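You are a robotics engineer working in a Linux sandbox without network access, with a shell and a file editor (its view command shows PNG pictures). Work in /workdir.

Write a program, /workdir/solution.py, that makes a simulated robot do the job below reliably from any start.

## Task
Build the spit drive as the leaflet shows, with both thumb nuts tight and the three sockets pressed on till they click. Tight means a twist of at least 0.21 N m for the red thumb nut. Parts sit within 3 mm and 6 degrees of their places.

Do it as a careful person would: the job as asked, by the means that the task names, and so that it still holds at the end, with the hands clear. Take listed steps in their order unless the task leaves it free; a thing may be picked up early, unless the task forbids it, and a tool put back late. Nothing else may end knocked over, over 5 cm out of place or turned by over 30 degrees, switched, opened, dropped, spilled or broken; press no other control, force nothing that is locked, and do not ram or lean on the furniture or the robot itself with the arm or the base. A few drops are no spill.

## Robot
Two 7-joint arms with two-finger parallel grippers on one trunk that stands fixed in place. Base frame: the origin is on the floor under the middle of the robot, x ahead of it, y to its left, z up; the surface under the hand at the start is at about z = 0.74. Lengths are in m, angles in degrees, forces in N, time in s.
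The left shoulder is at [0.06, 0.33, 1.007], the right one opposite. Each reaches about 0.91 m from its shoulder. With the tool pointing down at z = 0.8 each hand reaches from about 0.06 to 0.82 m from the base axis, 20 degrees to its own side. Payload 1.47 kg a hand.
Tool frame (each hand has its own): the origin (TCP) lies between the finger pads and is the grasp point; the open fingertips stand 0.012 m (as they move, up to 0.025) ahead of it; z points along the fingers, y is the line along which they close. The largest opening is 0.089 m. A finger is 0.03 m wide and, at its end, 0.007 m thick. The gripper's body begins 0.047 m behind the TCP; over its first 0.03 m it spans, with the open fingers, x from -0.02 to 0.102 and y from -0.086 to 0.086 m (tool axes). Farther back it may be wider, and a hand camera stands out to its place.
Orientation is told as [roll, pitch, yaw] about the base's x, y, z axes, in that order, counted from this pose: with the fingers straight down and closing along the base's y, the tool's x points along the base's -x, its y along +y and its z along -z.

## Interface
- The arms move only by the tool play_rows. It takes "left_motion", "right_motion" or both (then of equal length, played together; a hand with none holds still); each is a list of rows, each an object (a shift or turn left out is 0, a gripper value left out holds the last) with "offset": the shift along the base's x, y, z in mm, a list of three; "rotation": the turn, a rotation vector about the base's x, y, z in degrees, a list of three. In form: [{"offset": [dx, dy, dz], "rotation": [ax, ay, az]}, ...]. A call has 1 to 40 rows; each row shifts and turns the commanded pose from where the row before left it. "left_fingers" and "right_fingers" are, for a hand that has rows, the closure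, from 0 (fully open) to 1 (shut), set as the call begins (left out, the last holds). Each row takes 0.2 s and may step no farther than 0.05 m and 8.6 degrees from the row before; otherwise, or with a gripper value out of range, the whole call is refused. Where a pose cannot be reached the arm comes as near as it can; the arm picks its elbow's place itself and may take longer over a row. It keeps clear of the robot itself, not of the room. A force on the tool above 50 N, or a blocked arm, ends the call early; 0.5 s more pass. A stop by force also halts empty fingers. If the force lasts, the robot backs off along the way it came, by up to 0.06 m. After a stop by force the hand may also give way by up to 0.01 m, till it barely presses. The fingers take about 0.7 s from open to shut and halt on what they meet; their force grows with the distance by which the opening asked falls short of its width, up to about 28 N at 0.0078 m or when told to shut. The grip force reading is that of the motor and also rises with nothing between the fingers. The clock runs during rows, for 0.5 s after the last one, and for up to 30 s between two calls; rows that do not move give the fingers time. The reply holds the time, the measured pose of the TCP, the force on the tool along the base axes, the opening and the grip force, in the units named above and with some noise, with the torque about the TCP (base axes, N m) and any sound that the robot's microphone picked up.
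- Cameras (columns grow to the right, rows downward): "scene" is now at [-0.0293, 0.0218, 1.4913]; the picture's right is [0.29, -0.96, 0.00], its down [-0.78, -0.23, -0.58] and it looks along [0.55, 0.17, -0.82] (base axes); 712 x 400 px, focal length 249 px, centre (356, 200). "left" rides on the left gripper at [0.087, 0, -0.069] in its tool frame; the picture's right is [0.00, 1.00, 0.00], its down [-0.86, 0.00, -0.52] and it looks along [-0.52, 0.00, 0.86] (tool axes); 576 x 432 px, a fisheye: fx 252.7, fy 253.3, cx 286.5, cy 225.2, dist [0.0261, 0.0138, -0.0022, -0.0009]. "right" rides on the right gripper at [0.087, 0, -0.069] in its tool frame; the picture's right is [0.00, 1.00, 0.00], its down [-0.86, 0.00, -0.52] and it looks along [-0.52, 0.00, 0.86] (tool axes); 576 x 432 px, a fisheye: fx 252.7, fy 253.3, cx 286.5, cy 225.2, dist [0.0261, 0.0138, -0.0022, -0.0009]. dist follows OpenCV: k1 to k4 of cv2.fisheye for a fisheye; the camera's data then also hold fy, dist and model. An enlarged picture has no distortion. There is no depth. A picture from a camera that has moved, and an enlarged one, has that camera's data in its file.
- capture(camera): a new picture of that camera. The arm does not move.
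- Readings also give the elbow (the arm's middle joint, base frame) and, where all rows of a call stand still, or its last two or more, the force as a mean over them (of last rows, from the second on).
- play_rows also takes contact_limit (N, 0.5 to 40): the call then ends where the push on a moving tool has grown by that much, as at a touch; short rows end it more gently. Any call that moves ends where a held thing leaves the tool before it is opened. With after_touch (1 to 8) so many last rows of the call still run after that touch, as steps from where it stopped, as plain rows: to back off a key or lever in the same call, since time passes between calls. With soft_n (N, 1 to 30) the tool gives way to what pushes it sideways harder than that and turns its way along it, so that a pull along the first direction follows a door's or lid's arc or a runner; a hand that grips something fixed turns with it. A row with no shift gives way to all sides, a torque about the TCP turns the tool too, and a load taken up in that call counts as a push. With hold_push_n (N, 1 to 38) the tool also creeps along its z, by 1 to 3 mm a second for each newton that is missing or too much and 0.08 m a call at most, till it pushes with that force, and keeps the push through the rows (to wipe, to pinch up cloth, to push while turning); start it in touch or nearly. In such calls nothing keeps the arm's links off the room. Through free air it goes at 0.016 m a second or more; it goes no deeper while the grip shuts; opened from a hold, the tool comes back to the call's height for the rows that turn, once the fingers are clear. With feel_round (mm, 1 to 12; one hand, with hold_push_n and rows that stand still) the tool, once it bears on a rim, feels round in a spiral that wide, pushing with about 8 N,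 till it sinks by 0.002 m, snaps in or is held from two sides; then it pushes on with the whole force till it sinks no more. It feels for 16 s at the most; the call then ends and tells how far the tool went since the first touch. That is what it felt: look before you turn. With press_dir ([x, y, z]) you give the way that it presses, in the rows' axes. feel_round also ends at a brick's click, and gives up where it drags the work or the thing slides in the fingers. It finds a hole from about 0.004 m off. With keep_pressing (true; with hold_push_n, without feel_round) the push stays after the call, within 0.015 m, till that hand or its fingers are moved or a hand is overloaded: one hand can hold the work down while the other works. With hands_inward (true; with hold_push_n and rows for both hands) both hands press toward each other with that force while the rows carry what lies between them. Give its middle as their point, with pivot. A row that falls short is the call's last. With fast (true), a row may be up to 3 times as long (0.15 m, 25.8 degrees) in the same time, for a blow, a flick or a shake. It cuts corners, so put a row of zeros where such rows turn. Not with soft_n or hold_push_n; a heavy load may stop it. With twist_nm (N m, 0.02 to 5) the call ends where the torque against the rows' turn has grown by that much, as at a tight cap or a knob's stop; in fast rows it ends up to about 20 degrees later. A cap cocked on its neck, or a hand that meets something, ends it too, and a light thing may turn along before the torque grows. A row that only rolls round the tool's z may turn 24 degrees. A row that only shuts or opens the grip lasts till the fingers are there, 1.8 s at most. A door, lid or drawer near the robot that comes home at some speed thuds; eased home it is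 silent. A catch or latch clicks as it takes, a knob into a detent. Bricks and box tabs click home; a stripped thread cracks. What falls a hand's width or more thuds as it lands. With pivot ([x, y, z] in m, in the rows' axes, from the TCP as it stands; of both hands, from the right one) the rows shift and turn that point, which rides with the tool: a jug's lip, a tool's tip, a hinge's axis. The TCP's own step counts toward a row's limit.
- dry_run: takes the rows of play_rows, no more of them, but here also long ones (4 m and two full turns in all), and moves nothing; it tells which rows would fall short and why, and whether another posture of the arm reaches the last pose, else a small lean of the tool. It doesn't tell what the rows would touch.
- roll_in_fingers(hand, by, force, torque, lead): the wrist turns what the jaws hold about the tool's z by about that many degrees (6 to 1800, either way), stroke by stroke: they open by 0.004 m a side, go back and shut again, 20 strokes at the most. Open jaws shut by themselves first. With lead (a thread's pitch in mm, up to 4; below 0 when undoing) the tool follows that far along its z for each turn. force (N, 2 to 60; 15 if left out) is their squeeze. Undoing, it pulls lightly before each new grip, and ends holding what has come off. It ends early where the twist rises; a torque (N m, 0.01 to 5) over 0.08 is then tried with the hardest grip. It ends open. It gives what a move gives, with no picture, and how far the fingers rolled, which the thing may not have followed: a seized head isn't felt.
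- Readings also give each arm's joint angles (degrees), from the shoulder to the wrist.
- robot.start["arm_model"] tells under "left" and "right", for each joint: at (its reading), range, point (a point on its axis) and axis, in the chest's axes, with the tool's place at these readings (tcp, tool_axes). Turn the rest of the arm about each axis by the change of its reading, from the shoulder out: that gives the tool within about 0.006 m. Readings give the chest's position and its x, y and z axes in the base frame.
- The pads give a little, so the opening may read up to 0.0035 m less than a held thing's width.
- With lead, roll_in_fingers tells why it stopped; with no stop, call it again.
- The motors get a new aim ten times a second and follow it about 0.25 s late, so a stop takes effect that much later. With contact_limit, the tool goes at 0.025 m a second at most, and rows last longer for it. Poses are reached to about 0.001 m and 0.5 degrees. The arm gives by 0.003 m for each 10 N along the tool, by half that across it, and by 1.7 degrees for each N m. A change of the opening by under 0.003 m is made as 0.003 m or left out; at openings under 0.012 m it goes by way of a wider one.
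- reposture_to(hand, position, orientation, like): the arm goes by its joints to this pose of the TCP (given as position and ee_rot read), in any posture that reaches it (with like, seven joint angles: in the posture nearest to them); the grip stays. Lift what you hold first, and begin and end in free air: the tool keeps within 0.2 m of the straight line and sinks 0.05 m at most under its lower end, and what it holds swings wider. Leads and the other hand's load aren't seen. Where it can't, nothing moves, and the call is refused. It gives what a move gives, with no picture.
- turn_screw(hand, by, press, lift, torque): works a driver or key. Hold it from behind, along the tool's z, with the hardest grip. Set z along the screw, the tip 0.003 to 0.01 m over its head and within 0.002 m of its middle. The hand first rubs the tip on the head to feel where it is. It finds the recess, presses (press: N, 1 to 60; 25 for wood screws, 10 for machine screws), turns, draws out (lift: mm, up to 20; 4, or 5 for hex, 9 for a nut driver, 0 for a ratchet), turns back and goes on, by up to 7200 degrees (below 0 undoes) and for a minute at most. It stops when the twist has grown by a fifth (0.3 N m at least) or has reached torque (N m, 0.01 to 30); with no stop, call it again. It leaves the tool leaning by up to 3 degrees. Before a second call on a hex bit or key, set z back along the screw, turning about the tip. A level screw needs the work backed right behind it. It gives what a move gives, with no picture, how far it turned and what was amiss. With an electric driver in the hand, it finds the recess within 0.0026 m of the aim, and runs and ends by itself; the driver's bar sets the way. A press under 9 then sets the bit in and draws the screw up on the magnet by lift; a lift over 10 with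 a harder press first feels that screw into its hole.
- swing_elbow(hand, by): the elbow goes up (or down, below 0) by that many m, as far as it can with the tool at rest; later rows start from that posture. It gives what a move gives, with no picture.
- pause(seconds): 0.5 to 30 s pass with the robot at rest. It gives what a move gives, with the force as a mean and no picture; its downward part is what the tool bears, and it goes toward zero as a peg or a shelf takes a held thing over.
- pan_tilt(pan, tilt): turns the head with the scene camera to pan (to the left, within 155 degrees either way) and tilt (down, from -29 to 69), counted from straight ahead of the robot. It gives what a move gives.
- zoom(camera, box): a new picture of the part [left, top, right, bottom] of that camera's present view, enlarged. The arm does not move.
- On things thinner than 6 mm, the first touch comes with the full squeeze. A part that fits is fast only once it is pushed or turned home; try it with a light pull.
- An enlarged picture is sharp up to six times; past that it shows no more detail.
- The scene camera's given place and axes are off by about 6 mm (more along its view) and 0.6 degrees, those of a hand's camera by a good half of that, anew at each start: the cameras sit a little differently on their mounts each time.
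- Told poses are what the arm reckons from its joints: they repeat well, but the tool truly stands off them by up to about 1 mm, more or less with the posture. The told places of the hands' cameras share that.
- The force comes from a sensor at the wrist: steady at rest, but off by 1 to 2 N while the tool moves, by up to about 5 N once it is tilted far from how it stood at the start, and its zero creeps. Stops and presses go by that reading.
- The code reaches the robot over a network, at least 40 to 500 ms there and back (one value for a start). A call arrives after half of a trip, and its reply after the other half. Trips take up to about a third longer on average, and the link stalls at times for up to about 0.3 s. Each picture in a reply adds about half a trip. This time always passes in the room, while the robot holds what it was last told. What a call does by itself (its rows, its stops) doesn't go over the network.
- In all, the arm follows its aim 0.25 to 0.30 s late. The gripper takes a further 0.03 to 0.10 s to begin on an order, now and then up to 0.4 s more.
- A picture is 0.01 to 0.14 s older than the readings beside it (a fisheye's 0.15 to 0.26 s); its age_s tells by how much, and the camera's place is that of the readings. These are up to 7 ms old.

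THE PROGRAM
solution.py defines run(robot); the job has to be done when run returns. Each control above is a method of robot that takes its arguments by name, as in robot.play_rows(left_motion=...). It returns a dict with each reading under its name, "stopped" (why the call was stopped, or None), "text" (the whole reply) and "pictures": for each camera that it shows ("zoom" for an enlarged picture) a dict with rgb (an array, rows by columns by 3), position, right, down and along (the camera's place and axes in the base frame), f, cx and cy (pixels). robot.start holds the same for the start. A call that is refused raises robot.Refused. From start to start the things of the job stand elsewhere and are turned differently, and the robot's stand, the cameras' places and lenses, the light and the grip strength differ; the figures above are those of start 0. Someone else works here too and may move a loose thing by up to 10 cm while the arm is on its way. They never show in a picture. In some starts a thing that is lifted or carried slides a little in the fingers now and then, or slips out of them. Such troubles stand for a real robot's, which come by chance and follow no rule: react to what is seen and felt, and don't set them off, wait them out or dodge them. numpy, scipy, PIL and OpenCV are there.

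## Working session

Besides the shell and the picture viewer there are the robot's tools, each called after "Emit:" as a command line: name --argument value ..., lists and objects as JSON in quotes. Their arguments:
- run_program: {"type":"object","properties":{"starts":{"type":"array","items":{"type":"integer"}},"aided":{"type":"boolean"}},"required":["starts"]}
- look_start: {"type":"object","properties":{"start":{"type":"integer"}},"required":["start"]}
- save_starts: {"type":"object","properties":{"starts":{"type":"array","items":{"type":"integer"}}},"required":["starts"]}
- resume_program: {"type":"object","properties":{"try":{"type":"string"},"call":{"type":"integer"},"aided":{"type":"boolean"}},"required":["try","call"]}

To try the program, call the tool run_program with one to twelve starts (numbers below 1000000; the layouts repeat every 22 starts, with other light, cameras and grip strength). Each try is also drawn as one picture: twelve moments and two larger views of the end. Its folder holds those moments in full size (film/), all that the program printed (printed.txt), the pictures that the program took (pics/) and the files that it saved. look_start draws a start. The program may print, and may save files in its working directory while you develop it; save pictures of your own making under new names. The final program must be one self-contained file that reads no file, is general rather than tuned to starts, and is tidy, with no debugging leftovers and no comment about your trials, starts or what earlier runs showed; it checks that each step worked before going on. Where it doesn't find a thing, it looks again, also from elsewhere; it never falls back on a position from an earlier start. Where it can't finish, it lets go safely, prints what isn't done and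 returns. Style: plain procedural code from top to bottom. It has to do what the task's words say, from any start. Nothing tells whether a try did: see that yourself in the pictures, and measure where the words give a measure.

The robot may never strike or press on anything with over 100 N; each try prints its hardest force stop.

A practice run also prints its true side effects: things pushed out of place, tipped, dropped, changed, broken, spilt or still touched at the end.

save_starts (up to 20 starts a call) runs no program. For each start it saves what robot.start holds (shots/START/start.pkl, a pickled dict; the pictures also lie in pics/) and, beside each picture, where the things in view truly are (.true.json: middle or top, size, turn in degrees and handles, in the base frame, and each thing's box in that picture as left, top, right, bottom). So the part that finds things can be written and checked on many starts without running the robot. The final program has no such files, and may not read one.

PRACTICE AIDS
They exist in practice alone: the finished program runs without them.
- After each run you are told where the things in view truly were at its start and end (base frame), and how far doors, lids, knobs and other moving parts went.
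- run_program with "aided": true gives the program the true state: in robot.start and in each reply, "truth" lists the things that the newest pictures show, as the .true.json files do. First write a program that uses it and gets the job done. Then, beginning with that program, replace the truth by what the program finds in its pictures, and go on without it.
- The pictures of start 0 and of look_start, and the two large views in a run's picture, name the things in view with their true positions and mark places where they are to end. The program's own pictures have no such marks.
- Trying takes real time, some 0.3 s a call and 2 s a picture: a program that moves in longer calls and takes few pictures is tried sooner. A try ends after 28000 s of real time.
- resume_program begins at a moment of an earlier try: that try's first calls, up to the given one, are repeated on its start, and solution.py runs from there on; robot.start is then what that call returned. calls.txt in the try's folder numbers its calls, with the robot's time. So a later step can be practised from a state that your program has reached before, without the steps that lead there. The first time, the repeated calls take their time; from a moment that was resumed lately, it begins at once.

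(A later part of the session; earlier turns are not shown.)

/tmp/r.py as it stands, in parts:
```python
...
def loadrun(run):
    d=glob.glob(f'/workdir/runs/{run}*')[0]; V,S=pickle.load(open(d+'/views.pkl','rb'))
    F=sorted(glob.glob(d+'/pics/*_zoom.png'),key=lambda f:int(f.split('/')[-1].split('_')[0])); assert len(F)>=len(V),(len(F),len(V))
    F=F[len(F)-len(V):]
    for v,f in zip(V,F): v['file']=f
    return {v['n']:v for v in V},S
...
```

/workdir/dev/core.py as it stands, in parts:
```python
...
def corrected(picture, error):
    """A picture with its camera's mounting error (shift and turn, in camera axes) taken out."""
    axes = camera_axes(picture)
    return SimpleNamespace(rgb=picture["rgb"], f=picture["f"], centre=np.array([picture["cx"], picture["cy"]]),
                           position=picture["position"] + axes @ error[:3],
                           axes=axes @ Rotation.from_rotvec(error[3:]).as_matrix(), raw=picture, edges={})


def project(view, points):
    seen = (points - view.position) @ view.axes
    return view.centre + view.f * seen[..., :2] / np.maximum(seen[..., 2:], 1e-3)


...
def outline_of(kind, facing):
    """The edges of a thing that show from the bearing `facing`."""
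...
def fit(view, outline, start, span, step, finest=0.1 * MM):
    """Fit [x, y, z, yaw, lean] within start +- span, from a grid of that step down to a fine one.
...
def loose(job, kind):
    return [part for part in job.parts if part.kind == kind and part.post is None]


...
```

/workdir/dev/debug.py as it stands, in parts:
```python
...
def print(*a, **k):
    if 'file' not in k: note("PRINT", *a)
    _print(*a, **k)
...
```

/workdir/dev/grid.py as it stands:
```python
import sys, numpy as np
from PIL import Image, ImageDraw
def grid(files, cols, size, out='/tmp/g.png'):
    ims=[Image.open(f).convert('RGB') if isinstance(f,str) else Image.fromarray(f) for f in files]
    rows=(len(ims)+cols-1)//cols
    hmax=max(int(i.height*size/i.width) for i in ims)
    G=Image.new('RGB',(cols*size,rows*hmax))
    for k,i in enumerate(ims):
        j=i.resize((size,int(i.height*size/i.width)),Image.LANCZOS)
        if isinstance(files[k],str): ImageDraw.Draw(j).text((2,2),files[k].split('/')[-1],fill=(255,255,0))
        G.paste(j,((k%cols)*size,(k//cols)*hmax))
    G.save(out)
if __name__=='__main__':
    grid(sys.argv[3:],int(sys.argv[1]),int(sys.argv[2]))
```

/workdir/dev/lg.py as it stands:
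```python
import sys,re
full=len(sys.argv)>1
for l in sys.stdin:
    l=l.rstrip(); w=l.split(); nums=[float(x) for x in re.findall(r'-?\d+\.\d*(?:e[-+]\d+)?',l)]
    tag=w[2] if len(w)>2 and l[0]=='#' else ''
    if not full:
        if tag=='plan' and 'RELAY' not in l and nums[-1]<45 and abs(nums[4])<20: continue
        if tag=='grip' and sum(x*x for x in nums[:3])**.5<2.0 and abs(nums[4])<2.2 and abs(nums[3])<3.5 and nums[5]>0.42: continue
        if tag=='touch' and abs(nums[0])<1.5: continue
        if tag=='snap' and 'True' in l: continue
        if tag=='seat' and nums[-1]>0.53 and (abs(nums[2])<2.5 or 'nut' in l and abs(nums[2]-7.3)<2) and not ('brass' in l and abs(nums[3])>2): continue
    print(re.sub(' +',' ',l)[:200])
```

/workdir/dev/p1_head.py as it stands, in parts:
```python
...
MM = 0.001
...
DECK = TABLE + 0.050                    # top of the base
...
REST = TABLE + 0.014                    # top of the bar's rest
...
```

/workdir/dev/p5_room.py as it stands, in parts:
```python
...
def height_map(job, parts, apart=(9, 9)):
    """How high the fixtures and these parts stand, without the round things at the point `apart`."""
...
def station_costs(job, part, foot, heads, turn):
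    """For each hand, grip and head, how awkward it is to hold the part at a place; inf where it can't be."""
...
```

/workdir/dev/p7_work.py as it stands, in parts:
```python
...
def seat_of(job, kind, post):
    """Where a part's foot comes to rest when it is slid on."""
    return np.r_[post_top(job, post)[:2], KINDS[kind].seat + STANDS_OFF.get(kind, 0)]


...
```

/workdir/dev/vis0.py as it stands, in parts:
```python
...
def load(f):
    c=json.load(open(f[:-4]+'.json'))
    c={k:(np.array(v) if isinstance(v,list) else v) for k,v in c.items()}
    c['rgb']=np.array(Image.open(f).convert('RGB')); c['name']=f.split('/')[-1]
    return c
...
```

```bash
cd /workdir; cat dev/p7_work.py; cat dev/debug.py dev/lg.sh dev/off.sh dev/show.py
```

```text
# ---------------------------------------------------------------- taking and putting

def grips(job, hand, kind):
    return -0.004 < opening_of(job, hand) - KINDS[kind].width < 0.002 and job.reading[hand + "_finger_force"] > 8


def check_grip(job, hand):
    kind = job.held.part.kind
    if not grips(job, hand, kind):
        job.held = None
        raise Trouble(f"the {kind} slipped out of the fingers")


def lower(job, hand, goal):
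    """Go straight down, quickly through free air and then by feel; returns how far short it ended."""
    points = gripper_points(opening_of(job, hand))
    if job.held:
        points = np.vstack([points, job.held.points])
    wide = widened(np.maximum(height_map(job, job.parts), DECK), 0.015)
    above = np.r_[goal[:2], pose_of(job, hand)[2], goal[3:]]
    free = min(gap_under(wide, points, above) - 0.012, above[2] - goal[2] - 0.012)
    if free > 0.015:
        move(job, hand, raised(above, -free), step=0.03)
    move(job, hand, goal, contact_limit=TOUCH)
    return pose_of(job, hand)[2] - goal[2]


def rise(job, hand):
    pose = pose_of(job, hand)
    if pose[2] < HOVER - 0.004:
        move(job, hand, raised(pose, min(0.01, HOVER - pose[2])), hovering(pose), step=0.03, rest=1)


def measure(job, hand, part):
    """Look at a loose part and what is round it from above, and take its exact place."""
    view = look(job, hand, part.foot + 0.01 * UP, 0.24 if part.kind == "bar" else 0.125)
    if part.kind == "bar":
        pose, quality = fit(view, outline_of("bar", 0), [*part.foot, part.yaw, 0], [0.02, 0.02, 0, 3, 0], 2 * MM)
    else:
        pose, quality = fit_upright(view, part.kind, part.foot, 0.012)
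    if quality < SURE[part.kind]:
        forget(job, part)
        notice(job, view)
        raise Trouble(f"the {part.kind} is not where it was")
    notice(job, view)
    forget(job, part)
    vars(part).update(foot=pose[:3], yaw=pose[3], quality=1.0)
    job.parts.append(part)


def hold(job, hand, part, foot, yaw, lean):
    """Note how a part sits in the fingers."""
    pose, spec = pose_of(job, hand), KINDS[part.kind]
    tilt = pose[4] + lean
    offset = (foot - pose[:3]) @ measured_axes(job, hand)
    rim = rectangle(*BAR_HALF, 0, 8) if part.kind == "bar" else ring(spec.radius / MM, 0)
    job.held = SimpleNamespace(part=part, hand=hand, offset=offset, yaw=yaw - pose[3], tilt=tilt,
                               points=offset + rim[:, :3] @ tool_axes(0, tilt))


def take(job, part, plan):
    hand = plan.hand
    travel(job, hand, hovering(plan.take), opening=KINDS[part.kind].width + PLAY)
    if lower(job, hand, plan.take) > 2 * MM:
        raise Trouble(f"something is in the fingers' way to the {part.kind}")
    settle(job, hand, plan.take)
    set_fingers(job, hand, 0)
    if not grips(job, hand, part.kind):
        raise Trouble(f"the fingers did not get the {part.kind}")
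    pose, across = pose_of(job, hand), measured_axes(job, hand)[:, 1]
    yaw = pose[3] if part.kind == "bar" else part.yaw
    hold(job, hand, part, part.foot - (part.foot - pose[:3]) @ across * across, yaw, 0)
    forget(job, part)
    rise(job, hand)
    check_grip(job, hand)


def measure_grip(job, hand):
    """See how the part sits in the fingers now: it may have slid or turned in them."""
    held, pose = job.held, pose_of(job, hand)
    kind, foot = held.part.kind, pose[:3] + measured_axes(job, hand) @ held.offset
    view = look(job, hand, foot + KINDS[kind].height / 2 * UP, 0.12 if kind == "bar" else KINDS[kind].radius + 0.028)
    span = [0.013, 0.5 * MM, 0.013, 5 if 0 < KINDS[kind].period < 180 else 0, 30]
    seen, yaw, lean, quality = fit_held(view, kind, foot, pose[3] + held.yaw, pose[3], span)
    note("grip", kind, (seen - foot) @ turn_z(pose[3]) / MM, yaw - pose[3] - held.yaw, lean, quality)
    if quality < 0.33:
        raise Trouble(f"the {kind} is not to be made out in the fingers")
    if np.linalg.norm(seen - foot) > 2.2 * MM or abs(pose[4] + lean - held.tilt) > (1 if kind == "bar" else 2.5):
        across = measured_axes(job, hand)[:, 1]
        hold(job, hand, held.part, seen - (seen - foot) @ across * across, yaw, lean)
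    job.held.yaw = yaw - pose[3]


def pose_for(job, foot, yaw, head):
    """A tool pose, as near that head as there is room, that has the held part upright at a place; or None."""
    held = job.held
    period = KINDS[held.part.kind].period or 6
    heads = head + wrap(yaw - held.yaw - head, period) + period * np.array(sorted(range(-40, 41), key=abs))
    heads = heads[abs(heads - outward(job, held.hand, foot)) < WRIST_RANGE + 8]
    wide = widened(height_map(job, job.parts, foot), 2 * MM)
    points = gripper_points(KINDS[held.part.kind].width + PLAY)
    for head in heads:
        pose = np.r_[foot - tool_axes(head, held.tilt) @ held.offset, head, held.tilt]
        if gap_under(wide, points, pose) > -MM and stretch(job, held.hand, hovering(pose)) < FULL_STRETCH + 0.003:
            return pose
    return None


def let_go(job, hand):
    """Open and rise; the part is known to be where it was left."""
    part, pose = job.held.part, pose_of(job, hand)
    vars(part).update(foot=pose[:3] + measured_axes(job, hand) @ job.held.offset, yaw=pose[3] + job.held.yaw)
    set_fingers(job, hand, KINDS[part.kind].width + PLAY)
    job.held = None
    job.parts.append(part)
    rise(job, hand)


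def set_down(job, hand, places):
    """Stand the held part on the first of these places that the hand gets to."""
    part, pose = job.held.part, pose_of(job, hand)
    yaw = job.rest[2] if part.kind == "bar" else pose[3] + job.held.yaw
    for place in places:
        goal = pose_for(job, place, yaw, pose[3])
        if goal is not None:
            travel(job, hand, hovering(goal))
            lower(job, hand, raised(goal, -0.008))
            check_grip(job, hand)
            let_go(job, hand)
            part.foot[2] = place[2]
            return
    raise Trouble(f"there is no place to put the {part.kind} down")


def press(job, hand, force, turns=(0,) * 5, **options):
    """Push straight down with a force, turning by these steps; returns whether something clicked."""
    rows = [{"rotation": [0, 0, turn]} for turn in turns]
    reply = call(job, "play_rows", **{hand + "_motion": rows}, hold_push_n=force, press_dir=[0, 0, -1], **options)
    return "snap" in reply["text"] or "click" in reply["text"]


def slide_on(job, hand, kind, goal, entry):
    """Bring the held part down over its post, which it meets `entry` above the goal; returns whether it went."""
    def height():
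        check_grip(job, hand)
        return pose_of(job, hand)[2] - goal[2]

    above = raised(goal, entry + 3 * MM)
    travel(job, hand, hovering(goal))
    if not move(job, hand, above, contact_limit=TOUCH):
        settle(job, hand, above)
        move(job, hand, raised(goal, -2 * MM), contact_limit=TOUCH)
    note("touch", height() / MM)
    if height() > entry + 6 * MM:
        return False
    if height() > min(1.5 * MM, entry / 2):
        press(job, hand, 8, soft_n=1)
        note("soft", height() / MM)
    if height() > entry - min(3 * MM, entry / 2):
        press(job, hand, 8, feel_round=4)
        note("feel", height() / MM)
    if kind == "white gear" and 5 * MM < height() < 14 * MM:
        press(job, hand, 4, [2] * 4 + [-2] * 8 + [2] * 4, twist_nm=0.15)
        note("wiggle", height() / MM)
    return height() < 2.5 * MM


def height_on_post(job, hand, part, post):
    """Look how high over its seat a part is on a post; None if it isn't there."""
    spec = KINDS[part.kind]
    seat = np.r_[post_top(job, post)[:2], spec.seat]
    view = look(job, hand, seat + spec.height / 2 * UP, 0.22 if part.kind == "bar" else spec.radius + 0.035)
    outline = outline_of(part.kind, bearing(view.position - seat))
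    span = [0.5 * MM, 0.5 * MM, 0.016, 1 if part.kind == "bar" else min(spec.period / 2, 15), 0]
    pose, quality = fit(view, outline, [*seat + 0.013 * UP, part.yaw, 0], span, 0.8 * MM)
    note("seat", part.kind, (pose[:3] - seat) / MM, wrap(pose[3] - job.base[2], spec.period or 360), quality)
    if quality < SURE[part.kind] - 0.1:
        return None
    vars(part).update(foot=np.r_[seat[:2], pose[2]], yaw=pose[3])
    return pose[2] - seat[2]


def hand_over(job, point, opening):
    """Bring the nearer hand over a point, as upright as it reaches."""
    hand = min(HANDS, key=lambda hand: distance(job.shoulder[hand], point) - 0.01 * (hand == job.busy))
    poses = [np.r_[point[:2], HOVER, outward(job, hand, point), tilt] for tilt in TILTS]
    travel(job, hand, next((pose for pose in poses if stretch(job, hand, pose) <= FULL_STRETCH), poses[0]),
           opening=opening, rest=2)
    return hand


# ---------------------------------------------------------------- the leaflet's steps

def seat_of(job, kind, post):
    """Where a part's foot comes to rest when it is slid on."""
    return np.r_[post_top(job, post)[:2], KINDS[kind].seat + STANDS_OFF.get(kind, 0)]


def brass_beside(job, post, reach):
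    return [part for part in job.parts if part.kind == "brass gear" and part.post and abs(part.post - post) <= reach]


def yaw_for(job, kind, post):
    """The brass gears all stand alike, near to a tooth along the base; a white gear turns its gaps to them."""
    neighbours = brass_beside(job, post, 1 if kind == "white gear" else 2)
    turned = wrap(neighbours[0].yaw - job.base[2], 18) if neighbours else 0
    turned += np.mean([wrap(part.yaw - job.base[2] - turned, 18) for part in neighbours] or [0])
    return job.base[2] + {"brass gear": turned, "white gear": 15 - turned * 20 / 12}.get(kind, 0)


def check_teeth(job, post):
    """Look at the brass gears beside a pin; if no gear could mesh with both, the outer one is to be set anew."""
    gears = sorted(brass_beside(job, post, 1), key=lambda gear: abs(gear.post - 3))
    for gear in gears:
        height_on_post(job, hand_over(job, gear.foot, 0.06), gear, gear.post)
    if abs(wrap(gears[0].yaw - gears[1].yaw, 18)) > 3:
        gears[1].post = None


def push_socket(job, socket, post):
    """Press a socket home with the shut fingertips; returns how high it sits then."""
    hand = hand_over(job, socket.foot, 0)
    top = socket.foot + (KINDS["socket"].height + tip_depth(0)) * UP
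    lower(job, hand, np.r_[top - 0.012 * UP, pose_of(job, hand)[3], 0])
    for force in (30, 38):
        if press(job, hand, force):
            break
    rise(job, hand)
    hand_over(job, socket.foot, 0.06)
    return height_on_post(job, hand, socket, post)


def tighten(job, nut):
    """Spin a nut down its stud till it takes the torque, and see that it bears on the bar."""
    for torque in (TIGHT, TIGHT, TIGHT - 0.06, TIGHT - 0.06):
        hand = hand_over(job, nut.foot, KINDS[nut.kind].width + PLAY)
        grip = grip_pose(nut.kind, nut.foot, pose_of(job, hand)[3])
        if lower(job, hand, grip) > 2 * MM:
            raise Trouble("something is in the fingers' way to the thumb nut")
        settle(job, hand, grip)
        stopped = None
        for _ in range(6):
            left = pose_of(job, hand)[2] - grip[2] + nut.foot[2] - KINDS[nut.kind].seat + 2 * MM
            if stopped or left < 0.5 * MM:
                break
            stopped = call(job, "roll_in_fingers", hand=hand, by=float(min(360 * left / LEAD, 1800)), force=15,
                           torque=torque, lead=LEAD / MM)["stopped"]
        rise(job, hand)
        height = height_on_post(job, hand, nut, nut.post)
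        if height is None:
            forget(job, nut)
            raise Trouble("the thumb nut came off its stud")
        if stopped and "torque asked" in stopped and height < 2 * MM:
            nut.tight = True
            return
    raise Trouble("the thumb nut does not get tight")


def next_part(job, kind):
    """A loose part of a kind and the post for it: one that is stuck on a post, or else the leftmost of each."""
    if kind == "bar" and not loose(job, kind):
        park(job)
        find_bar(job)
    search(job, kind)
    if not loose(job, kind):
        raise Trouble(f"no loose {kind} is to be seen")
    for part in loose(job, kind):
        for post in free_posts(job, kind):
            if distance(part.foot, post_top(job, post)) < 0.008:
                return part, post
    return (max(loose(job, kind), key=lambda part: part.foot[1]),
            max(free_posts(job, kind), key=lambda post: post_top(job, post)[1]))


def put_on(job, hand, post, head):
    """Set the held part on its post, let go and see that it is home."""
    part = job.held.part
    kind, seat = part.kind, seat_of(job, part.kind, post)
    top = {"bar": POST_TOPS[0], "socket": DECK + KINDS["brass gear"].height}.get(kind, POST_TOPS[post])
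    for _ in range(3):
        measure_grip(job, hand)
        goal = pose_for(job, seat, yaw_for(job, kind, post), head)
        if goal is None:
            raise Trouble(f"the {kind} has turned too far in the fingers")
        if slide_on(job, hand, kind, goal, top - seat[2]):
            break
        rise(job, hand)
        check_grip(job, hand)
    else:
        raise Trouble(f"the {kind} does not go down over its post")
    if kind == "socket":
        clicked = press(job, hand, 20, soft_n=2) or press(job, hand, 30, soft_n=2)
        note("snap", clicked, (pose_of(job, hand)[2] - goal[2]) / MM)
    let_go(job, hand)
    height = height_on_post(job, hand, part, post)
    if kind == "socket" and height is not None and (height > 3 * MM or not clicked):
        height = push_socket(job, part, post)
    if height is None:
        forget(job, part)
        raise Trouble(f"the {kind} did not stay on its post")
    if height > (STANDS_OFF[kind] if kind == "thumb nut" else 0) + 4 * MM:
        raise Trouble(f"the {kind} sits too high")
    part.post, part.tight = post, False


def move_part(job, kind, turn):
    """Take a loose part to its post, or nearer to it where no hand does well at both places."""
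    part, post = next_part(job, kind)
    seat, yaw = seat_of(job, kind, post), yaw_for(job, kind, post)
    plan = plan_move(job, part, seat, yaw, turn)
    if plan.cost > 50 and kind != "bar":
        relay = plan_relay(job, part, seat, yaw, turn)
        plan = relay if relay.cost + 25 < plan.cost else plan
    if plan.cost == np.inf:
        raise Trouble(f"no hand can take the {kind} to its place")
    hand = plan.hand
    travel(job, hand, hovering(plan.take), opening=0.06, rest=2)
    measure(job, hand, part)
    plan = plan_move(job, part, plan.goal, plan.yaw, turn, [hand])
    if plan.cost == np.inf:
        raise Trouble(f"there is no room to take the {kind}")
    note("plan", kind, post, hand, plan.take, plan.put, plan.cost, "" if plan.goal is seat else "RELAY")
    take(job, part, plan)
    travel(job, hand, hovering(plan.put), rest=2)
    check_grip(job, hand)
    if plan.goal is seat:
        put_on(job, hand, post, plan.put[3])
    else:
        measure_grip(job, hand)
        set_down(job, hand, [plan.goal])


def get_clear(job):
    """After trouble: put down what is held, and bring the hand up."""
    hand = job.busy
    if not hand:
        return
    if job.held and not grips(job, hand, job.held.part.kind):
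        job.held = None
    if not job.held and opening_of(job, hand) < 0.06:
        set_fingers(job, hand, opening_of(job, hand) + 0.008)
    rise(job, hand)
    if job.held and job.held.part.kind == "bar":
        set_down(job, hand, [np.r_[job.rest[:2], REST]])
    elif job.held:
        pose = pose_of(job, hand)
        set_down(job, hand, sorted(free_places(job, job.held.part), key=lambda place: distance(place, pose))[::7])


def next_step(job):
    """The first kind that is not all in place; "tighten" comes before the sockets. None when all is done."""
    for kind in KINDS:
        if kind == "socket" and not all(part.tight for part in job.parts if part.kind == "thumb nut"):
            return "tighten"
        if free_posts(job, kind):
            return kind
    return None


def assemble(job):
    """Work through the steps in their order, trying again in another way after trouble."""
    failures = {}
    while step := next_step(job):
        failed = failures.get(step, 0)
        try:
            if step == "tighten":
                tighten(job, [part for part in job.parts if part.kind == "thumb nut" and not part.tight][-1])
                continue
            if step == "white gear" and failed:
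                check_teeth(job, next_part(job, step)[1])
            move_part(job, next_step(job), (0, 50, -50, 100, -100)[failed % 5])
        except (Trouble, job.robot.Refused) as trouble:
            failures[step] = failed + 1
            if failed >= 9:
                raise
            print(f"{trouble}; trying again")
            get_clear(job)


def new_job(robot):
    job = SimpleNamespace(robot=robot, reading=dict(robot.start), lens=dict(robot.start["pictures"]), mount={}, shoulder={},
                          camera_error={camera: np.zeros(6) for camera in HANDS + ("scene",)},
                          parts=[], ground=[], held=None, busy=None)
    for hand in HANDS:
        axes, lens = measured_axes(job, hand), job.lens[hand]
        job.mount[hand] = (axes.T @ (lens["position"] - job.reading[hand + "_position"]), axes.T @ camera_axes(lens))
        job.shoulder[hand] = np.add(job.reading["chest position"], robot.start["arm_model"][hand]["point"][1])
    return job


def survey(job):
    """Find the fixtures with the head camera, then the loose parts with the hands' cameras."""
    for hand in HANDS:
        call(job, "reposture_to", hand=hand, position=PARKED[hand][:3].tolist(),
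             orientation=[0, 0, float(wrap(PARKED[hand][3] - 180))], like=PARKED_JOINTS)
    find_fixtures(job)
    bases = []
    for hand in ("right", "left"):
        bases.append(calibrate(job, hand))
        shift = np.r_[np.mean(bases, axis=0)[:2] - job.base[:2], 0]
        note("calib", hand, job.camera_error[hand] * 1000, bases[-1] * [1000, 1000, 1], shift * 1000)
        job.base = np.mean(bases, axis=0)
        job.leaflet, job.rest = job.leaflet + shift, job.rest + shift
        loose(job, "bar")[0].foot += shift
        for ahead, aside in ((0.08, 0.12), (0.06, 0.42), (-0.16, 0.3)):
            scan(job, hand, ahead, SIDE[hand] * aside)


def run(robot):
    job = new_job(robot)
    survey(job)
    assemble(job)
    park(job)


# ======== dev only
import pickle, time, traceback
np.set_printoptions(precision=3, suppress=True, linewidth=200)
LOG = open("log.txt", "w"); JOB = [None]; VIEWS = []; T0 = time.time(); TRUTH = {}
NAME = {"large brass gear": "brass gear", "small white gear": "white gear", "spacer sleeve": "sleeve", "red thumb nut": "thumb nut", "black spit socket": "socket", "blue bearing bar": "bar"}
COUNT = [0]
def fmt(a):
    if isinstance(a, (float, np.floating)): return f"{a:.2f}"
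    return str(a)
def note(*a):
    print(f"#{COUNT[0]} {JOB[0].reading['clock']:.0f}s", *map(fmt, a), file=LOG, flush=True)
_print = print
def print(*a, **k):
    if 'file' not in k: note("PRINT", *a)
    _print(*a, **k)
_call = call
def call(job, control, **arguments):
    JOB[0] = job; COUNT[0] += 1
    try: r = _call(job, control, **arguments)
    except job.robot.Refused as e:
        COUNT[0] -= 1; note("  REFUSED", control, e); raise
    if control not in ("zoom", "capture", "pan_tilt"):
        h = arguments.get("hand") or ("left" if "left_motion" in arguments else "right")
        opts = {k: (round(v, 2) if isinstance(v, float) else v) for k, v in arguments.items() if "motion" not in k and k not in ("position", "orientation", "like", "press_dir")}
        p = pose_of(job, h); extra = [l for l in r["text"].split("\n") if l.startswith(("heard", "stopped"))]
        note("   .", control[:4], h[0], len(arguments.get(h + "_motion", [])), opts, np.round(p * [1000, 1000, 1000, 1, 1], 1), "F", job.reading[h + "_force"], "w", job.reading[h + "_opening"], "J", np.round(job.reading[h + "_joint angles"]).astype(int), [e[:110] for e in extra] or "")
    return r
_look = look
def look(job, camera, point, radius):
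    v = _look(job, camera, point, radius)
    VIEWS.append(dict(n=COUNT[0], camera=camera, error=job.camera_error[camera].copy(), pose=None if camera == "scene" else pose_of(job, camera), truth=job.reading.get("truth"),
                      base=getattr(job, "base", None), held=job.held and dict(kind=job.held.part.kind, offset=job.held.offset, yaw=job.held.yaw, tilt=job.held.tilt)))
    return v
def state(job):
    return {k: v for k, v in vars(job).items() if k not in ("robot", "lens", "reading")}
_move_part = move_part
def move_part(job, kind, turn):
    STATES[COUNT[0]] = pickle.dumps(state(job))
    note("== move_part", kind, turn)
    return _move_part(job, kind, turn)
STATES = {}
_notice = notice
def notice(job, view):
    _notice(job, view)
    note("  parts", " ".join(f"{p.kind[:2]}({p.foot[0]*1000:.0f},{p.foot[1]*1000:.0f},{p.quality:.2f})" for p in job.parts if p.post is None))
_run = run
def run(robot):
    try: _run(robot)
    except Exception: note("EXC", traceback.format_exc()); _print(traceback.format_exc()[-300:])
    note("END real", time.time() - T0)
    pickle.dump((VIEWS, STATES), open("views.pkl", "wb"))
#!/bin/bash
# short log of a run
for d in /workdir/runs/$1*; do echo "--- $d"; grep -v "   \. \|  parts\|== move" $d/log.txt | python3 /workdir/dev/lg.py $2; done
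#!/bin/bash
cd /workdir; cat dev/core.py dev/dbg.py $1 > /tmp/r.py; shift; python3 /tmp/r.py "$@"
V,S=loadrun(sys.argv[1])
grid([V[int(n)]['file'] for n in sys.argv[2:]],min(4,len(sys.argv)-2),400)
```

```bash
cd /workdir; cat dev/dbg.py; cat dev/lg.py; cat dev/build.sh; ls runs; ls runs/016_start8; dev/lg.sh 016_start8 full | head -80
```

```text
import sys, json, pickle, glob, time
sys.path.insert(0,'/workdir/dev')
from grid import grid
from PIL import Image
np.set_printoptions(precision=2,suppress=True,linewidth=170)
def loadraw(f):
    c=json.load(open(f[:-4]+'.json'))
    c={k:(np.array(v) if isinstance(v,list) else v) for k,v in c.items()}
    c['rgb']=np.array(Image.open(f).convert('RGB')); return c
def overlay(view,outline,pose,crop=True,size=400,img=None):
    o=placed(outline,pose[3]); mid=UP*outline[:,2].mean()
    P=(o[:,:3]-mid)@Rotation.from_euler('y',pose[4] if len(pose)>4 else 0,degrees=True).as_matrix().T+mid+pose[:3]
    uv=project(view,P)
    if not crop:
        im=view.rgb.copy() if img is None else img
        for u in uv: cv2.circle(im,tuple(np.round(u).astype(int).tolist()),1,(0,255,255),-1)
        return im
    c=(uv.min(0)+uv.max(0))/2; h=(uv.max(0)-uv.min(0)).max()*0.6; k=size/2/h
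    im=cv2.warpAffine(view.rgb,np.float32([[k,0,size/2-k*c[0]],[0,k,size/2-k*c[1]]]),(size,size),flags=cv2.INTER_CUBIC)
    for u in (uv-c)*k+size/2: cv2.circle(im,tuple(np.round(u*8).astype(int).tolist()),10,(0,255,255),-1,cv2.LINE_AA,3)
    return im
def loadrun(run):
    d=glob.glob(f'/workdir/runs/{run}*')[0]; V,S=pickle.load(open(d+'/views.pkl','rb'))
    F=sorted(glob.glob(d+'/pics/*_zoom.png'),key=lambda f:int(f.split('/')[-1].split('_')[0])); assert len(F)>=len(V),(len(F),len(V))
    F=F[len(F)-len(V):]
    for v,f in zip(V,F): v['file']=f
    return {v['n']:v for v in V},S
def viewof(v): return corrected(loadraw(v['file']),v['error'])
import sys,re
full=len(sys.argv)>1
for l in sys.stdin:
    l=l.rstrip(); w=l.split(); nums=[float(x) for x in re.findall(r'-?\d+\.\d*(?:e[-+]\d+)?',l)]
    tag=w[2] if len(w)>2 and l[0]=='#' else ''
    if not full:
        if tag=='plan' and 'RELAY' not in l and nums[-1]<45 and abs(nums[4])<20: continue
        if tag=='grip' and sum(x*x for x in nums[:3])**.5<2.0 and abs(nums[4])<2.2 and abs(nums[3])<3.5 and nums[5]>0.42: continue
        if tag=='touch' and abs(nums[0])<1.5: continue
        if tag=='snap' and 'True' in l: continue
        if tag=='seat' and nums[-1]>0.53 and (abs(nums[2])<2.5 or 'nut' in l and abs(nums[2]-7.3)<2) and not ('brass' in l and abs(nums[3])>2): continue
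    print(re.sub(' +',' ',l)[:200])
#!/bin/bash
cd /workdir/dev
cat p1_head.py p2_move.py p3_cam.py p4_wire.py p5_room.py p6_find.py p7_work.py > core.py
cat core.py "$@" > ../solution.py
python3 -m py_compile ../solution.py && rm -rf ../__pycache__
002_start1
003_start1
004_start1
005_start1
006_start1
007_start1
008_start1
009_start1
010_start1
011_start1
012_start18
012_start4
013_start4
014_start4
015_start4
016_start12
016_start18
016_start6
016_start8
calls.txt
film
film.png
log.txt
pics
printed.txt
solution.py
views.pkl
--- /workdir/runs/016_start8
#19 34s calib right [ 1.458 -1.265 -1.755 -6.211 -5.608 -2.987] [574.334 8.615 90.37 ] [ -3.916 -14.385 0. ]
#34 64s calib left [-1.516 -3.176 5.422 3.517 -2.687 13.626] [573.744 9.509 89.639] [-0.295 0.447 0. ]
#42 79s plan brass gear 5 left [ 0.607 0.488 0.778 16.133 0. ] [ 0.574 0.122 0.828 -17.995 0. ] 1.27
#49 92s grip brass gear [ 0.443 -0.45 1.294] -0.00 -0.24 0.84
#52 100s touch -0.10
#55 102s seat brass gear [ 0.3 -0.3 1. ] 0.13 0.89
#57 106s plan brass gear 3 left [ 0.405 0.275 0.778 -17.2 0. ] [ 0.574 0.009 0.828 -23.867 0. ] 1.17
#64 117s grip brass gear [ 0.442 -1.069 0.956] -0.12 -0.24 0.83
#70 128s touch 0.10
#73 131s seat brass gear [-0.1 -0.1 0.4] 0.05 0.89
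#75 134s plan brass gear 1 left [ 0.623 0.276 0.778 -10.691 0. ] [ 0.574 -0.104 0.828 -35.949 0. ] 4.41
#85 149s grip brass gear [ 0.422 -1.406 1.297] 0.85 -0.97 0.80
#91 160s touch -0.10
#94 162s seat brass gear [0.1 0. 0.4] -0.07 0.89
#97 171s plan white gear 4 right [ 0.642 -0.223 0.778 -29.728 0. ] [ 0.574 0.066 0.828 44.858 0. ] 5.10
#104 184s grip white gear [-9.276 -1.181 -6.391] -5.36 2.78 0.49
#110 193s touch 13.52
#111 194s soft 13.02
#112 198s wiggle 12.82
#114 200s grip white gear [ 6.766 -0.844 6.525] 5.75 -0.40 0.62
#118 208s touch -0.16
#121 210s seat white gear [1. 0.1 0.4] 14.19 0.79
#123 214s plan white gear 2 right [ 0.645 -0.35 0.778 9.542 0. ] [ 0.574 -0.048 0.828 21.025 0. ] 1.51
#130 226s grip white gear [-4.266 -1.013 -3.821] -1.19 1.19 0.53
#136 235s touch 16.09
#137 236s soft 16.09
#139 238s grip white gear [-0.046 -1.125 0.229] 0.60 1.19 0.56
#145 247s touch 15.49
#146 248s soft 15.19
#148 250s grip white gear [ 2.015 -1.013 3.178] 2.78 3.18 0.62
#154 259s touch -0.84
#157 262s seat white gear [ 1.1 -0.5 -0.4] -14.15 0.79
#160 270s plan sleeve 6 left [ 0.515 0.466 0.773 18. -8. ] [ 0.574 0.187 0.823 -89.995 -8. ] 15.79
#170 286s grip sleeve [-2.012 -1.125 0.285] 0.00 1.09 0.84
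#176 293s touch 49.26
#177 295s soft 49.26
#178 298s feel 32.76
#180 300s grip sleeve [-1.118 -1.013 0.845] 0.00 6.11 0.86
#184 305s touch 49.63
#185 307s soft 49.63
#186 313s feel -0.67
#189 316s seat sleeve [ 0.8 1.4 -2.5] 161.78 0.55
#192 325s plan sleeve 0 right [ 0.382 0.032 0.772 48. -4. ] [ 0.574 -0.169 0.822 90.005 -4. ] 9.65
#200 338s grip sleeve [-0.924 -0.225 -1.348] 0.00 0.87 0.85
#203 343s touch 48.20
#204 344s soft 31.20
#206 346s grip sleeve [-1.622 -0.225 -1.509] 0.00 1.75 0.85
#210 351s touch 47.58
#211 353s soft 36.68
#213 354s grip sleeve [-0.087 -0.337 0.746] 0.00 2.18 0.83
#219 362s touch 24.18
#220 364s soft 7.88
#221 366s PRINT the sleeve does not go down over its post; trying again
#228 377s plan sleeve 0 right [ 0.54 -0.239 0.772 120. -4. ] [ 0.574 -0.169 0.822 90.005 -4. ] 9.81
#237 390s grip sleeve [-1.824 -0.562 -1.066] 0.00 0.87 0.84
#243 398s touch 0.10
#246 401s seat sleeve [ 0.2 -1.3 -2.7] -119.99 0.57
#246 401s PRINT no hand can take the bar to its place; trying again
#247 403s PRINT no hand can take the bar to its place; trying again
#248 404s PRINT no hand can take the bar to its place; trying again
#249 406s PRINT no hand can take the bar to its place; trying again
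#250 407s PRINT no hand can take the bar to its place; trying again
#250 407s PRINT no hand can take the bar to its place; trying again
#250 407s PRINT no hand can take the bar to its place; trying again
#250 407s PRINT no hand can take the bar to its place; trying again
#250 407s PRINT no hand can take the bar to its place; trying again
#250 407s EXC Traceback (most recent call last):
 File "solution.py", line 1272, in run
 try: _run(robot)
 ~~~~^^^^^^^
 File "solution.py", line 1221, in run
 assemble(job)
 ~~~~~~~~^^^^^
 File "solution.py", line 1180, in assemble
 move_part(job, next_step(job), (0, 50, -50, 100, -100)[failed % 5])
 ~~~~~~~~~^^^^^^^^^^^^^^^^^^^^^^^^^^^^^^^^^^^^^^^^^^^^^^^^^^^^^^^^^^
 File "solution.py", line 1264, in move_part
 return _move_part(job, kind, turn)
 File "solution.py", line 1124, in move_part
```

View /workdir/start0/pics/000_scene.png

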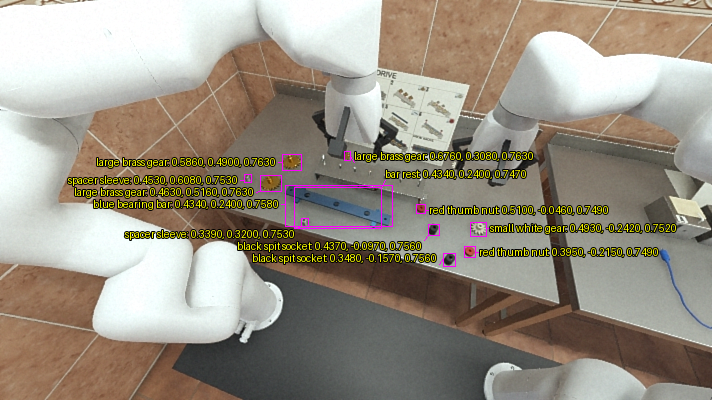

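View /workdir/runs/016_start8/film.png

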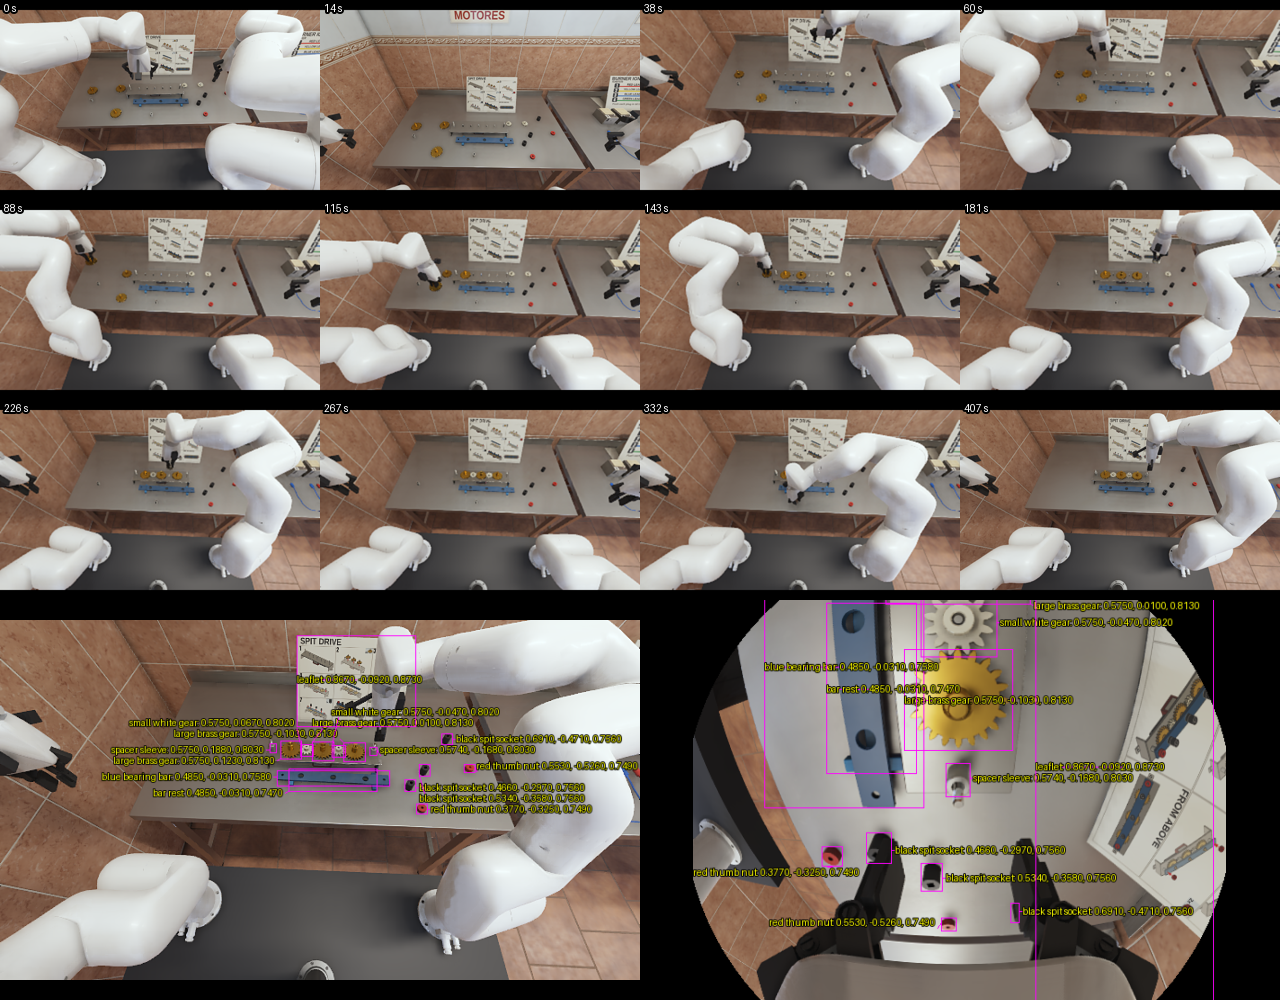

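```bash
cd /workdir; cat > /tmp/a.py <<'E'
V,S=loadrun('016_start8')
print(sorted(S))
job=SimpleNamespace(**pickle.loads(S[246]))
print(job.base,job.rest,job.leaflet)
for p in job.parts: print(p.kind,p.foot,p.post,p.yaw)
part=loose(job,'bar')[0]
steps=np.arange(0,360,6)
t=station_costs(job,part,part.foot,part.yaw+steps,0)
print(t[:,:,[0,30]].reshape(2,-1).min(1), t[0,:,[0,30]])
seat=seat_of(job,'bar',3)
t=station_costs(job,part,seat,job.base[2]+steps,0)
print(t[:,:,[0,30]].reshape(2,-1).min(1), t[0,:,[0,30]])
h=height_map(job,job.parts)
cv2.imwrite('/tmp/g.png',cv2.resize(np.clip((h[150:420,250:700]-.73)*2000,0,255).astype(np.uint8)[::-1,::-1],None,fx=2.5,fy=2.5,interpolation=0))
E
dev/off.sh /tmp/a.py; ls shots | head -30
```

```text
[40, 55, 73, 94, 121, 157, 189, 226, 246, 247, 248, 249, 250]
[ 0.57  0.01 90.  ] [ 0.49 -0.03 89.34] [ 0.77 -0.09 89.09]
bar [ 0.49 -0.03  0.75] None 89.34143482571407
thumb nut [ 0.55 -0.53  0.74] None 0.0
socket [ 0.69 -0.47  0.74] None 22.96296977389607
socket [ 0.47 -0.3   0.74] None 1.6743832126799223
socket [ 0.53 -0.36  0.74] None -31.5740834391071
thumb nut [ 0.38 -0.33  0.74] None 0.0
brass gear [0.57 0.12 0.79] 5 -35.866739839001575
brass gear [0.57 0.01 0.79] 3 -17.94891171385368
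brass gear [ 0.57 -0.1   0.79] 1 -36.066232348647404
white gear [0.57 0.07 0.79] 4 74.19588057626001
white gear [ 0.57 -0.05  0.79] 2 15.852457399584676
sleeve [0.57 0.19 0.79] 6 -108.21060299207751
sleeve [ 0.57 -0.17  0.79] 0 -29.98639688687257
[inf inf] [[inf inf inf inf inf inf inf inf inf inf inf inf inf inf inf inf inf inf inf inf inf inf inf inf inf inf inf inf inf inf inf inf inf inf inf inf]
 [inf inf inf inf inf inf inf inf inf inf inf inf inf inf inf inf inf inf inf inf inf inf inf inf inf inf inf inf inf inf inf inf inf inf inf inf]]
[3.48 3.4 ] [[ 7.91 13.91 13.91  9.91 15.91 15.91 11.91 17.91 17.91 14.41 20.41 20.41 16.91 22.91 22.91 21.74   inf 28.63 27.6    inf 34.52   inf   inf   inf   inf   inf   inf
   9.91 15.91 15.91 11.91 17.91 17.91 14.41 20.41 20.41]
 [ 3.48  9.48  9.48  5.48 11.48 11.48  7.48 13.48 13.48  9.98 15.98 15.98 12.48 18.48 18.48 15.48   inf 21.48 18.48   inf 24.48 21.48   inf 27.48 24.48   inf 30.48
   5.48 11.48 11.48  7.48 13.48 13.48  9.98 15.98 15.98]]
0
1
10
11
12
13
14
15
16
17
18
19
2
3
4
5
6
7
8
9
```

```bash
cd /workdir; ls shots/8 shots/8/pics; python3 - <<'E'
import json,glob,numpy as np
for s in range(20):
    T={}
    for f in glob.glob(f'shots/{s}/pics/*.true.json'):
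        d=json.load(open(f))
        if s==0 and 'scene' in f: print(str(d)[:1200])
        for t in (d if isinstance(d,list) else d.get('things',[])):
            T[t['name']]=t
    b=[v for k,v in T.items() if 'bearing bar' in k]; base=[v for k,v in T.items() if 'base' in k or 'housing' in k]
    print(s,[(k,v.get('middle'),v.get('turn')) for k,v in T.items() if 'bar' in k or 'base' in k or 'drive' in k])
E
```

```text
shots/8:
pics
start.pkl

shots/8/pics:
000_left.json
000_left.png
000_left.true.json
000_right.json
000_right.png
000_right.true.json
000_scene.json
000_scene.png
000_scene.true.json
{'time_s': 0.0, 'things': [{'name': 'large brass gear', 'centre': [0.676, 0.308, 0.763], 'size': [0.076, 0.076, 0.046], 'yaw': 22.0, 'tilt': 0, 'foot_top_z': [0.74, 0.786], 'box': [344, 151, 350, 160]}, {'name': 'large brass gear', 'centre': [0.586, 0.49, 0.763], 'size': [0.076, 0.076, 0.046], 'yaw': -28.0, 'tilt': 0, 'foot_top_z': [0.74, 0.786], 'box': [282, 154, 301, 170]}, {'name': 'large brass gear', 'centre': [0.463, 0.516, 0.763], 'size': [0.076, 0.076, 0.046], 'yaw': 135.0, 'tilt': 0, 'foot_top_z': [0.74, 0.786], 'box': [260, 175, 281, 191]}, {'name': 'small white gear', 'centre': [0.761, -0.156, 0.752], 'size': [0.048, 0.048, 0.024], 'yaw': 71.0, 'tilt': 0, 'foot_top_z': [0.74, 0.764]}, {'name': 'spacer sleeve', 'centre': [0.453, 0.608, 0.753], 'size': [0.019, 0.019, 0.026], 'yaw': 97.0, 'tilt': 0, 'foot_top_z': [0.74, 0.766], 'box': [244, 174, 251, 182]}, {'name': 'small white gear', 'centre': [0.493, -0.242, 0.752], 'size': [0.048, 0.048, 0.024], 'yaw': -52.0, 'tilt': 0, 'foot_top_z': [0.74, 0.764], 'box': [470, 222, 486, 236]}, {'name': 'spacer sleeve', 'centre': [0.339, 0.32, 0.753], 'size': [0.019, 0.019, 0.026], 'yaw': -162.0, 'tilt': 0, 'foot_top_z': [0.74, 0.766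], '
0 [('blue bearing bar', None, None), ('bar rest', None, None)]
1 [('blue bearing bar', None, None), ('bar rest', None, None)]
2 [('blue bearing bar', None, None), ('bar rest', None, None)]
3 [('blue bearing bar', None, None), ('bar rest', None, None)]
4 [('blue bearing bar', None, None), ('bar rest', None, None)]
5 [('blue bearing bar', None, None), ('bar rest', None, None)]
6 [('blue bearing bar', None, None), ('bar rest', None, None)]
7 [('blue bearing bar', None, None), ('bar rest', None, None)]
8 [('blue bearing bar', None, None), ('bar rest', None, None)]
9 [('blue bearing bar', None, None), ('bar rest', None, None)]
10 [('blue bearing bar', None, None), ('bar rest', None, None)]
11 [('blue bearing bar', None, None), ('bar rest', None, None)]
12 [('blue bearing bar', None, None), ('bar rest', None, None)]
13 [('blue bearing bar', None, None), ('bar rest', None, None)]
14 [('blue bearing bar', None, None), ('bar rest', None, None)]
15 [('blue bearing bar', None, None), ('bar rest', None, None)]
16 [('blue bearing bar', None, None), ('bar rest', None, None)]
17 [('blue bearing bar', None, None), ('bar rest', None, None)]
18 [('blue bearing bar', None, None), ('bar rest', None, None)]
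19 [('blue bearing bar', None, None), ('bar rest', None, None)]
```

```bash
cd /workdir; cat > /tmp/a.py <<'E'
for s in range(20):
    T={}
    for f in glob.glob(f'shots/{s}/pics/*.true.json'):
        for t in json.load(open(f))['things']: T[t['name']]=t
    st=pickle.load(open(f'shots/{s}/start.pkl','rb'))
    v=corrected(st['pictures']['scene'],np.zeros(6))
    b=T['blue bearing bar']; L=T.get('leaflet',{})
    best=None
    for cam in ('scene',):
        pose,q=fit(v,outline_of('base',180),[0.57,0.05,DECK,90,0],[0.14,0.2,0,4,0],4*MM,1*MM)
        pb,qb=fit(v,outline_of('bar',180),[*b['centre'][:2],REST,b['yaw'],0],[0.02,0.02,0,2,0],2*MM,.5*MM)
    print(s,b['centre'][:2],b['yaw'],T['bar rest']['yaw'],'base',pose[[0,1,3]]*[1000,1000,1],round(q,2),'bar',pb[:2]*1000,round(qb,2),'dx',round((pose[0]-pb[0])*1000), L.get('centre'),L.get('yaw'))
E
dev/off.sh /tmp/a.py
```

```text
0 [0.434, 0.24] -93.0 -93.0 base [573.   150.    90.84] 0.2 bar [432.5 234.5] 0.72 dx 140 None None
1 [0.29, -0.094] -89.0 -89.0 base [464.   -46.    90.42] 0.21 bar [ 289.5 -102. ] 0.79 dx 174 [0.772, -0.082, 0.873] -83.0
2 [0.398, 0.017] -101.0 -101.0 base [574. -27.  90.] 0.23 bar [395.5  29.5] 0.85 dx 178 None None
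3 [0.399, 0.087] -94.0 -94.0 base [474.    48.    90.84] 0.16 bar [401.5  87. ] 0.83 dx 72 None None
4 [0.301, 0.108] -84.0 -84.0 base [479. 171.  90.] 0.29 bar [306.5 119. ] 0.86 dx 172 None None
5 [0.496, 0.108] -104.0 -104.0 base [621.  98.  90.] 0.2 bar [494.5  98. ] 0.73 dx 126 None None
6 [0.55, -0.039] -82.0 -82.0 base [668.    53.    90.42] 0.26 bar [548.  -43.5] 0.86 dx 120 None None
7 [0.465, 0.06] -90.0 -90.0 base [625.  62.  90.] 0.21 bar [466.5  63.5] 0.85 dx 158 None None
8 [0.485, -0.031] -91.0 -91.0 base [582.    23.    90.42] 0.26 bar [492.5 -16.5] 0.84 dx 89 None None
9 [0.518, 0.071] -83.0 -83.0 base [619.  95.  90.] 0.2 bar [515.   59.5] 0.78 dx 104 None None
10 [0.49, -0.028] -99.0 -99.0 base [577.     5.    91.68] 0.19 bar [499.  -29.5] 0.8 dx 78 None None
11 [0.289, 0.099] -89.0 -89.0 base [480.   153.    89.58] 0.22 bar [295.  93.] 0.83 dx 185 [0.78, 0.156, 0.873] -96.0
12 [0.454, -0.077] -90.0 -90.0 base [606.  13.  90.] 0.19 bar [439.  -73.5] 0.81 dx 167 None None
13 [0.332, -0.093] -95.0 -95.0 base [477. -35.  90.] 0.23 bar [334. -87.] 0.82 dx 143 None None
14 [0.467, 0.007] -91.0 -91.0 base [513.    13.    90.42] 0.17 bar [462.  19.] 0.78 dx 51 None None
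15 [0.456, 0.125] -91.0 -91.0 base [587.   53.   87.9] 0.18 bar [471. 120.] 0.78 dx 116 None None
16 [0.49, 0.088] -94.0 -94.0 base [584.   117.    90.42] 0.23 bar [499.   96.5] 0.77 dx 85 None None
17 [0.491, 0.132] -89.0 -89.0 base [671.   107.    89.16] 0.19 bar [487.5 131. ] 0.87 dx 183 None None
18 [0.522, 0.165] -89.0 -89.0 base [679.  154.   85.8] 0.18 bar [532.5 162. ] 0.85 dx 146 None None
19 [0.308, 0.177] -92.0 -92.0 base [483.   162.    90.42] 0.25 bar [315. 180.] 0.82 dx 168 [0.791, 0.138, 0.873] -97.0
```

```bash
cd /workdir; cat > /tmp/a.py <<'E'
ims=[]
for s in (3,10,14,16,9,5):
    T={}
    for f in glob.glob(f'shots/{s}/pics/*.true.json'):
        for t in json.load(open(f))['things']: T[t['name']]=t
    st=pickle.load(open(f'shots/{s}/start.pkl','rb'))
    v=corrected(st['pictures']['scene'],np.zeros(6))
    c=project(v,np.array(T['blue bearing bar']['centre'])+[0.05,0,0])
    k=3.5
    im=cv2.warpAffine(v.rgb,np.float32([[k,0,300-k*c[0]],[0,k,200-k*c[1]]]),(600,400),flags=cv2.INTER_CUBIC)
    cv2.putText(im,str(s),(10,30),0,1,(255,255,0),2); ims.append(im)
Image.fromarray(np.vstack([np.hstack(ims[i:i+2]) for i in (0,2,4)])).save('/tmp/g.png')
E
dev/off.sh /tmp/a.py
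```

```text
(no output)
```

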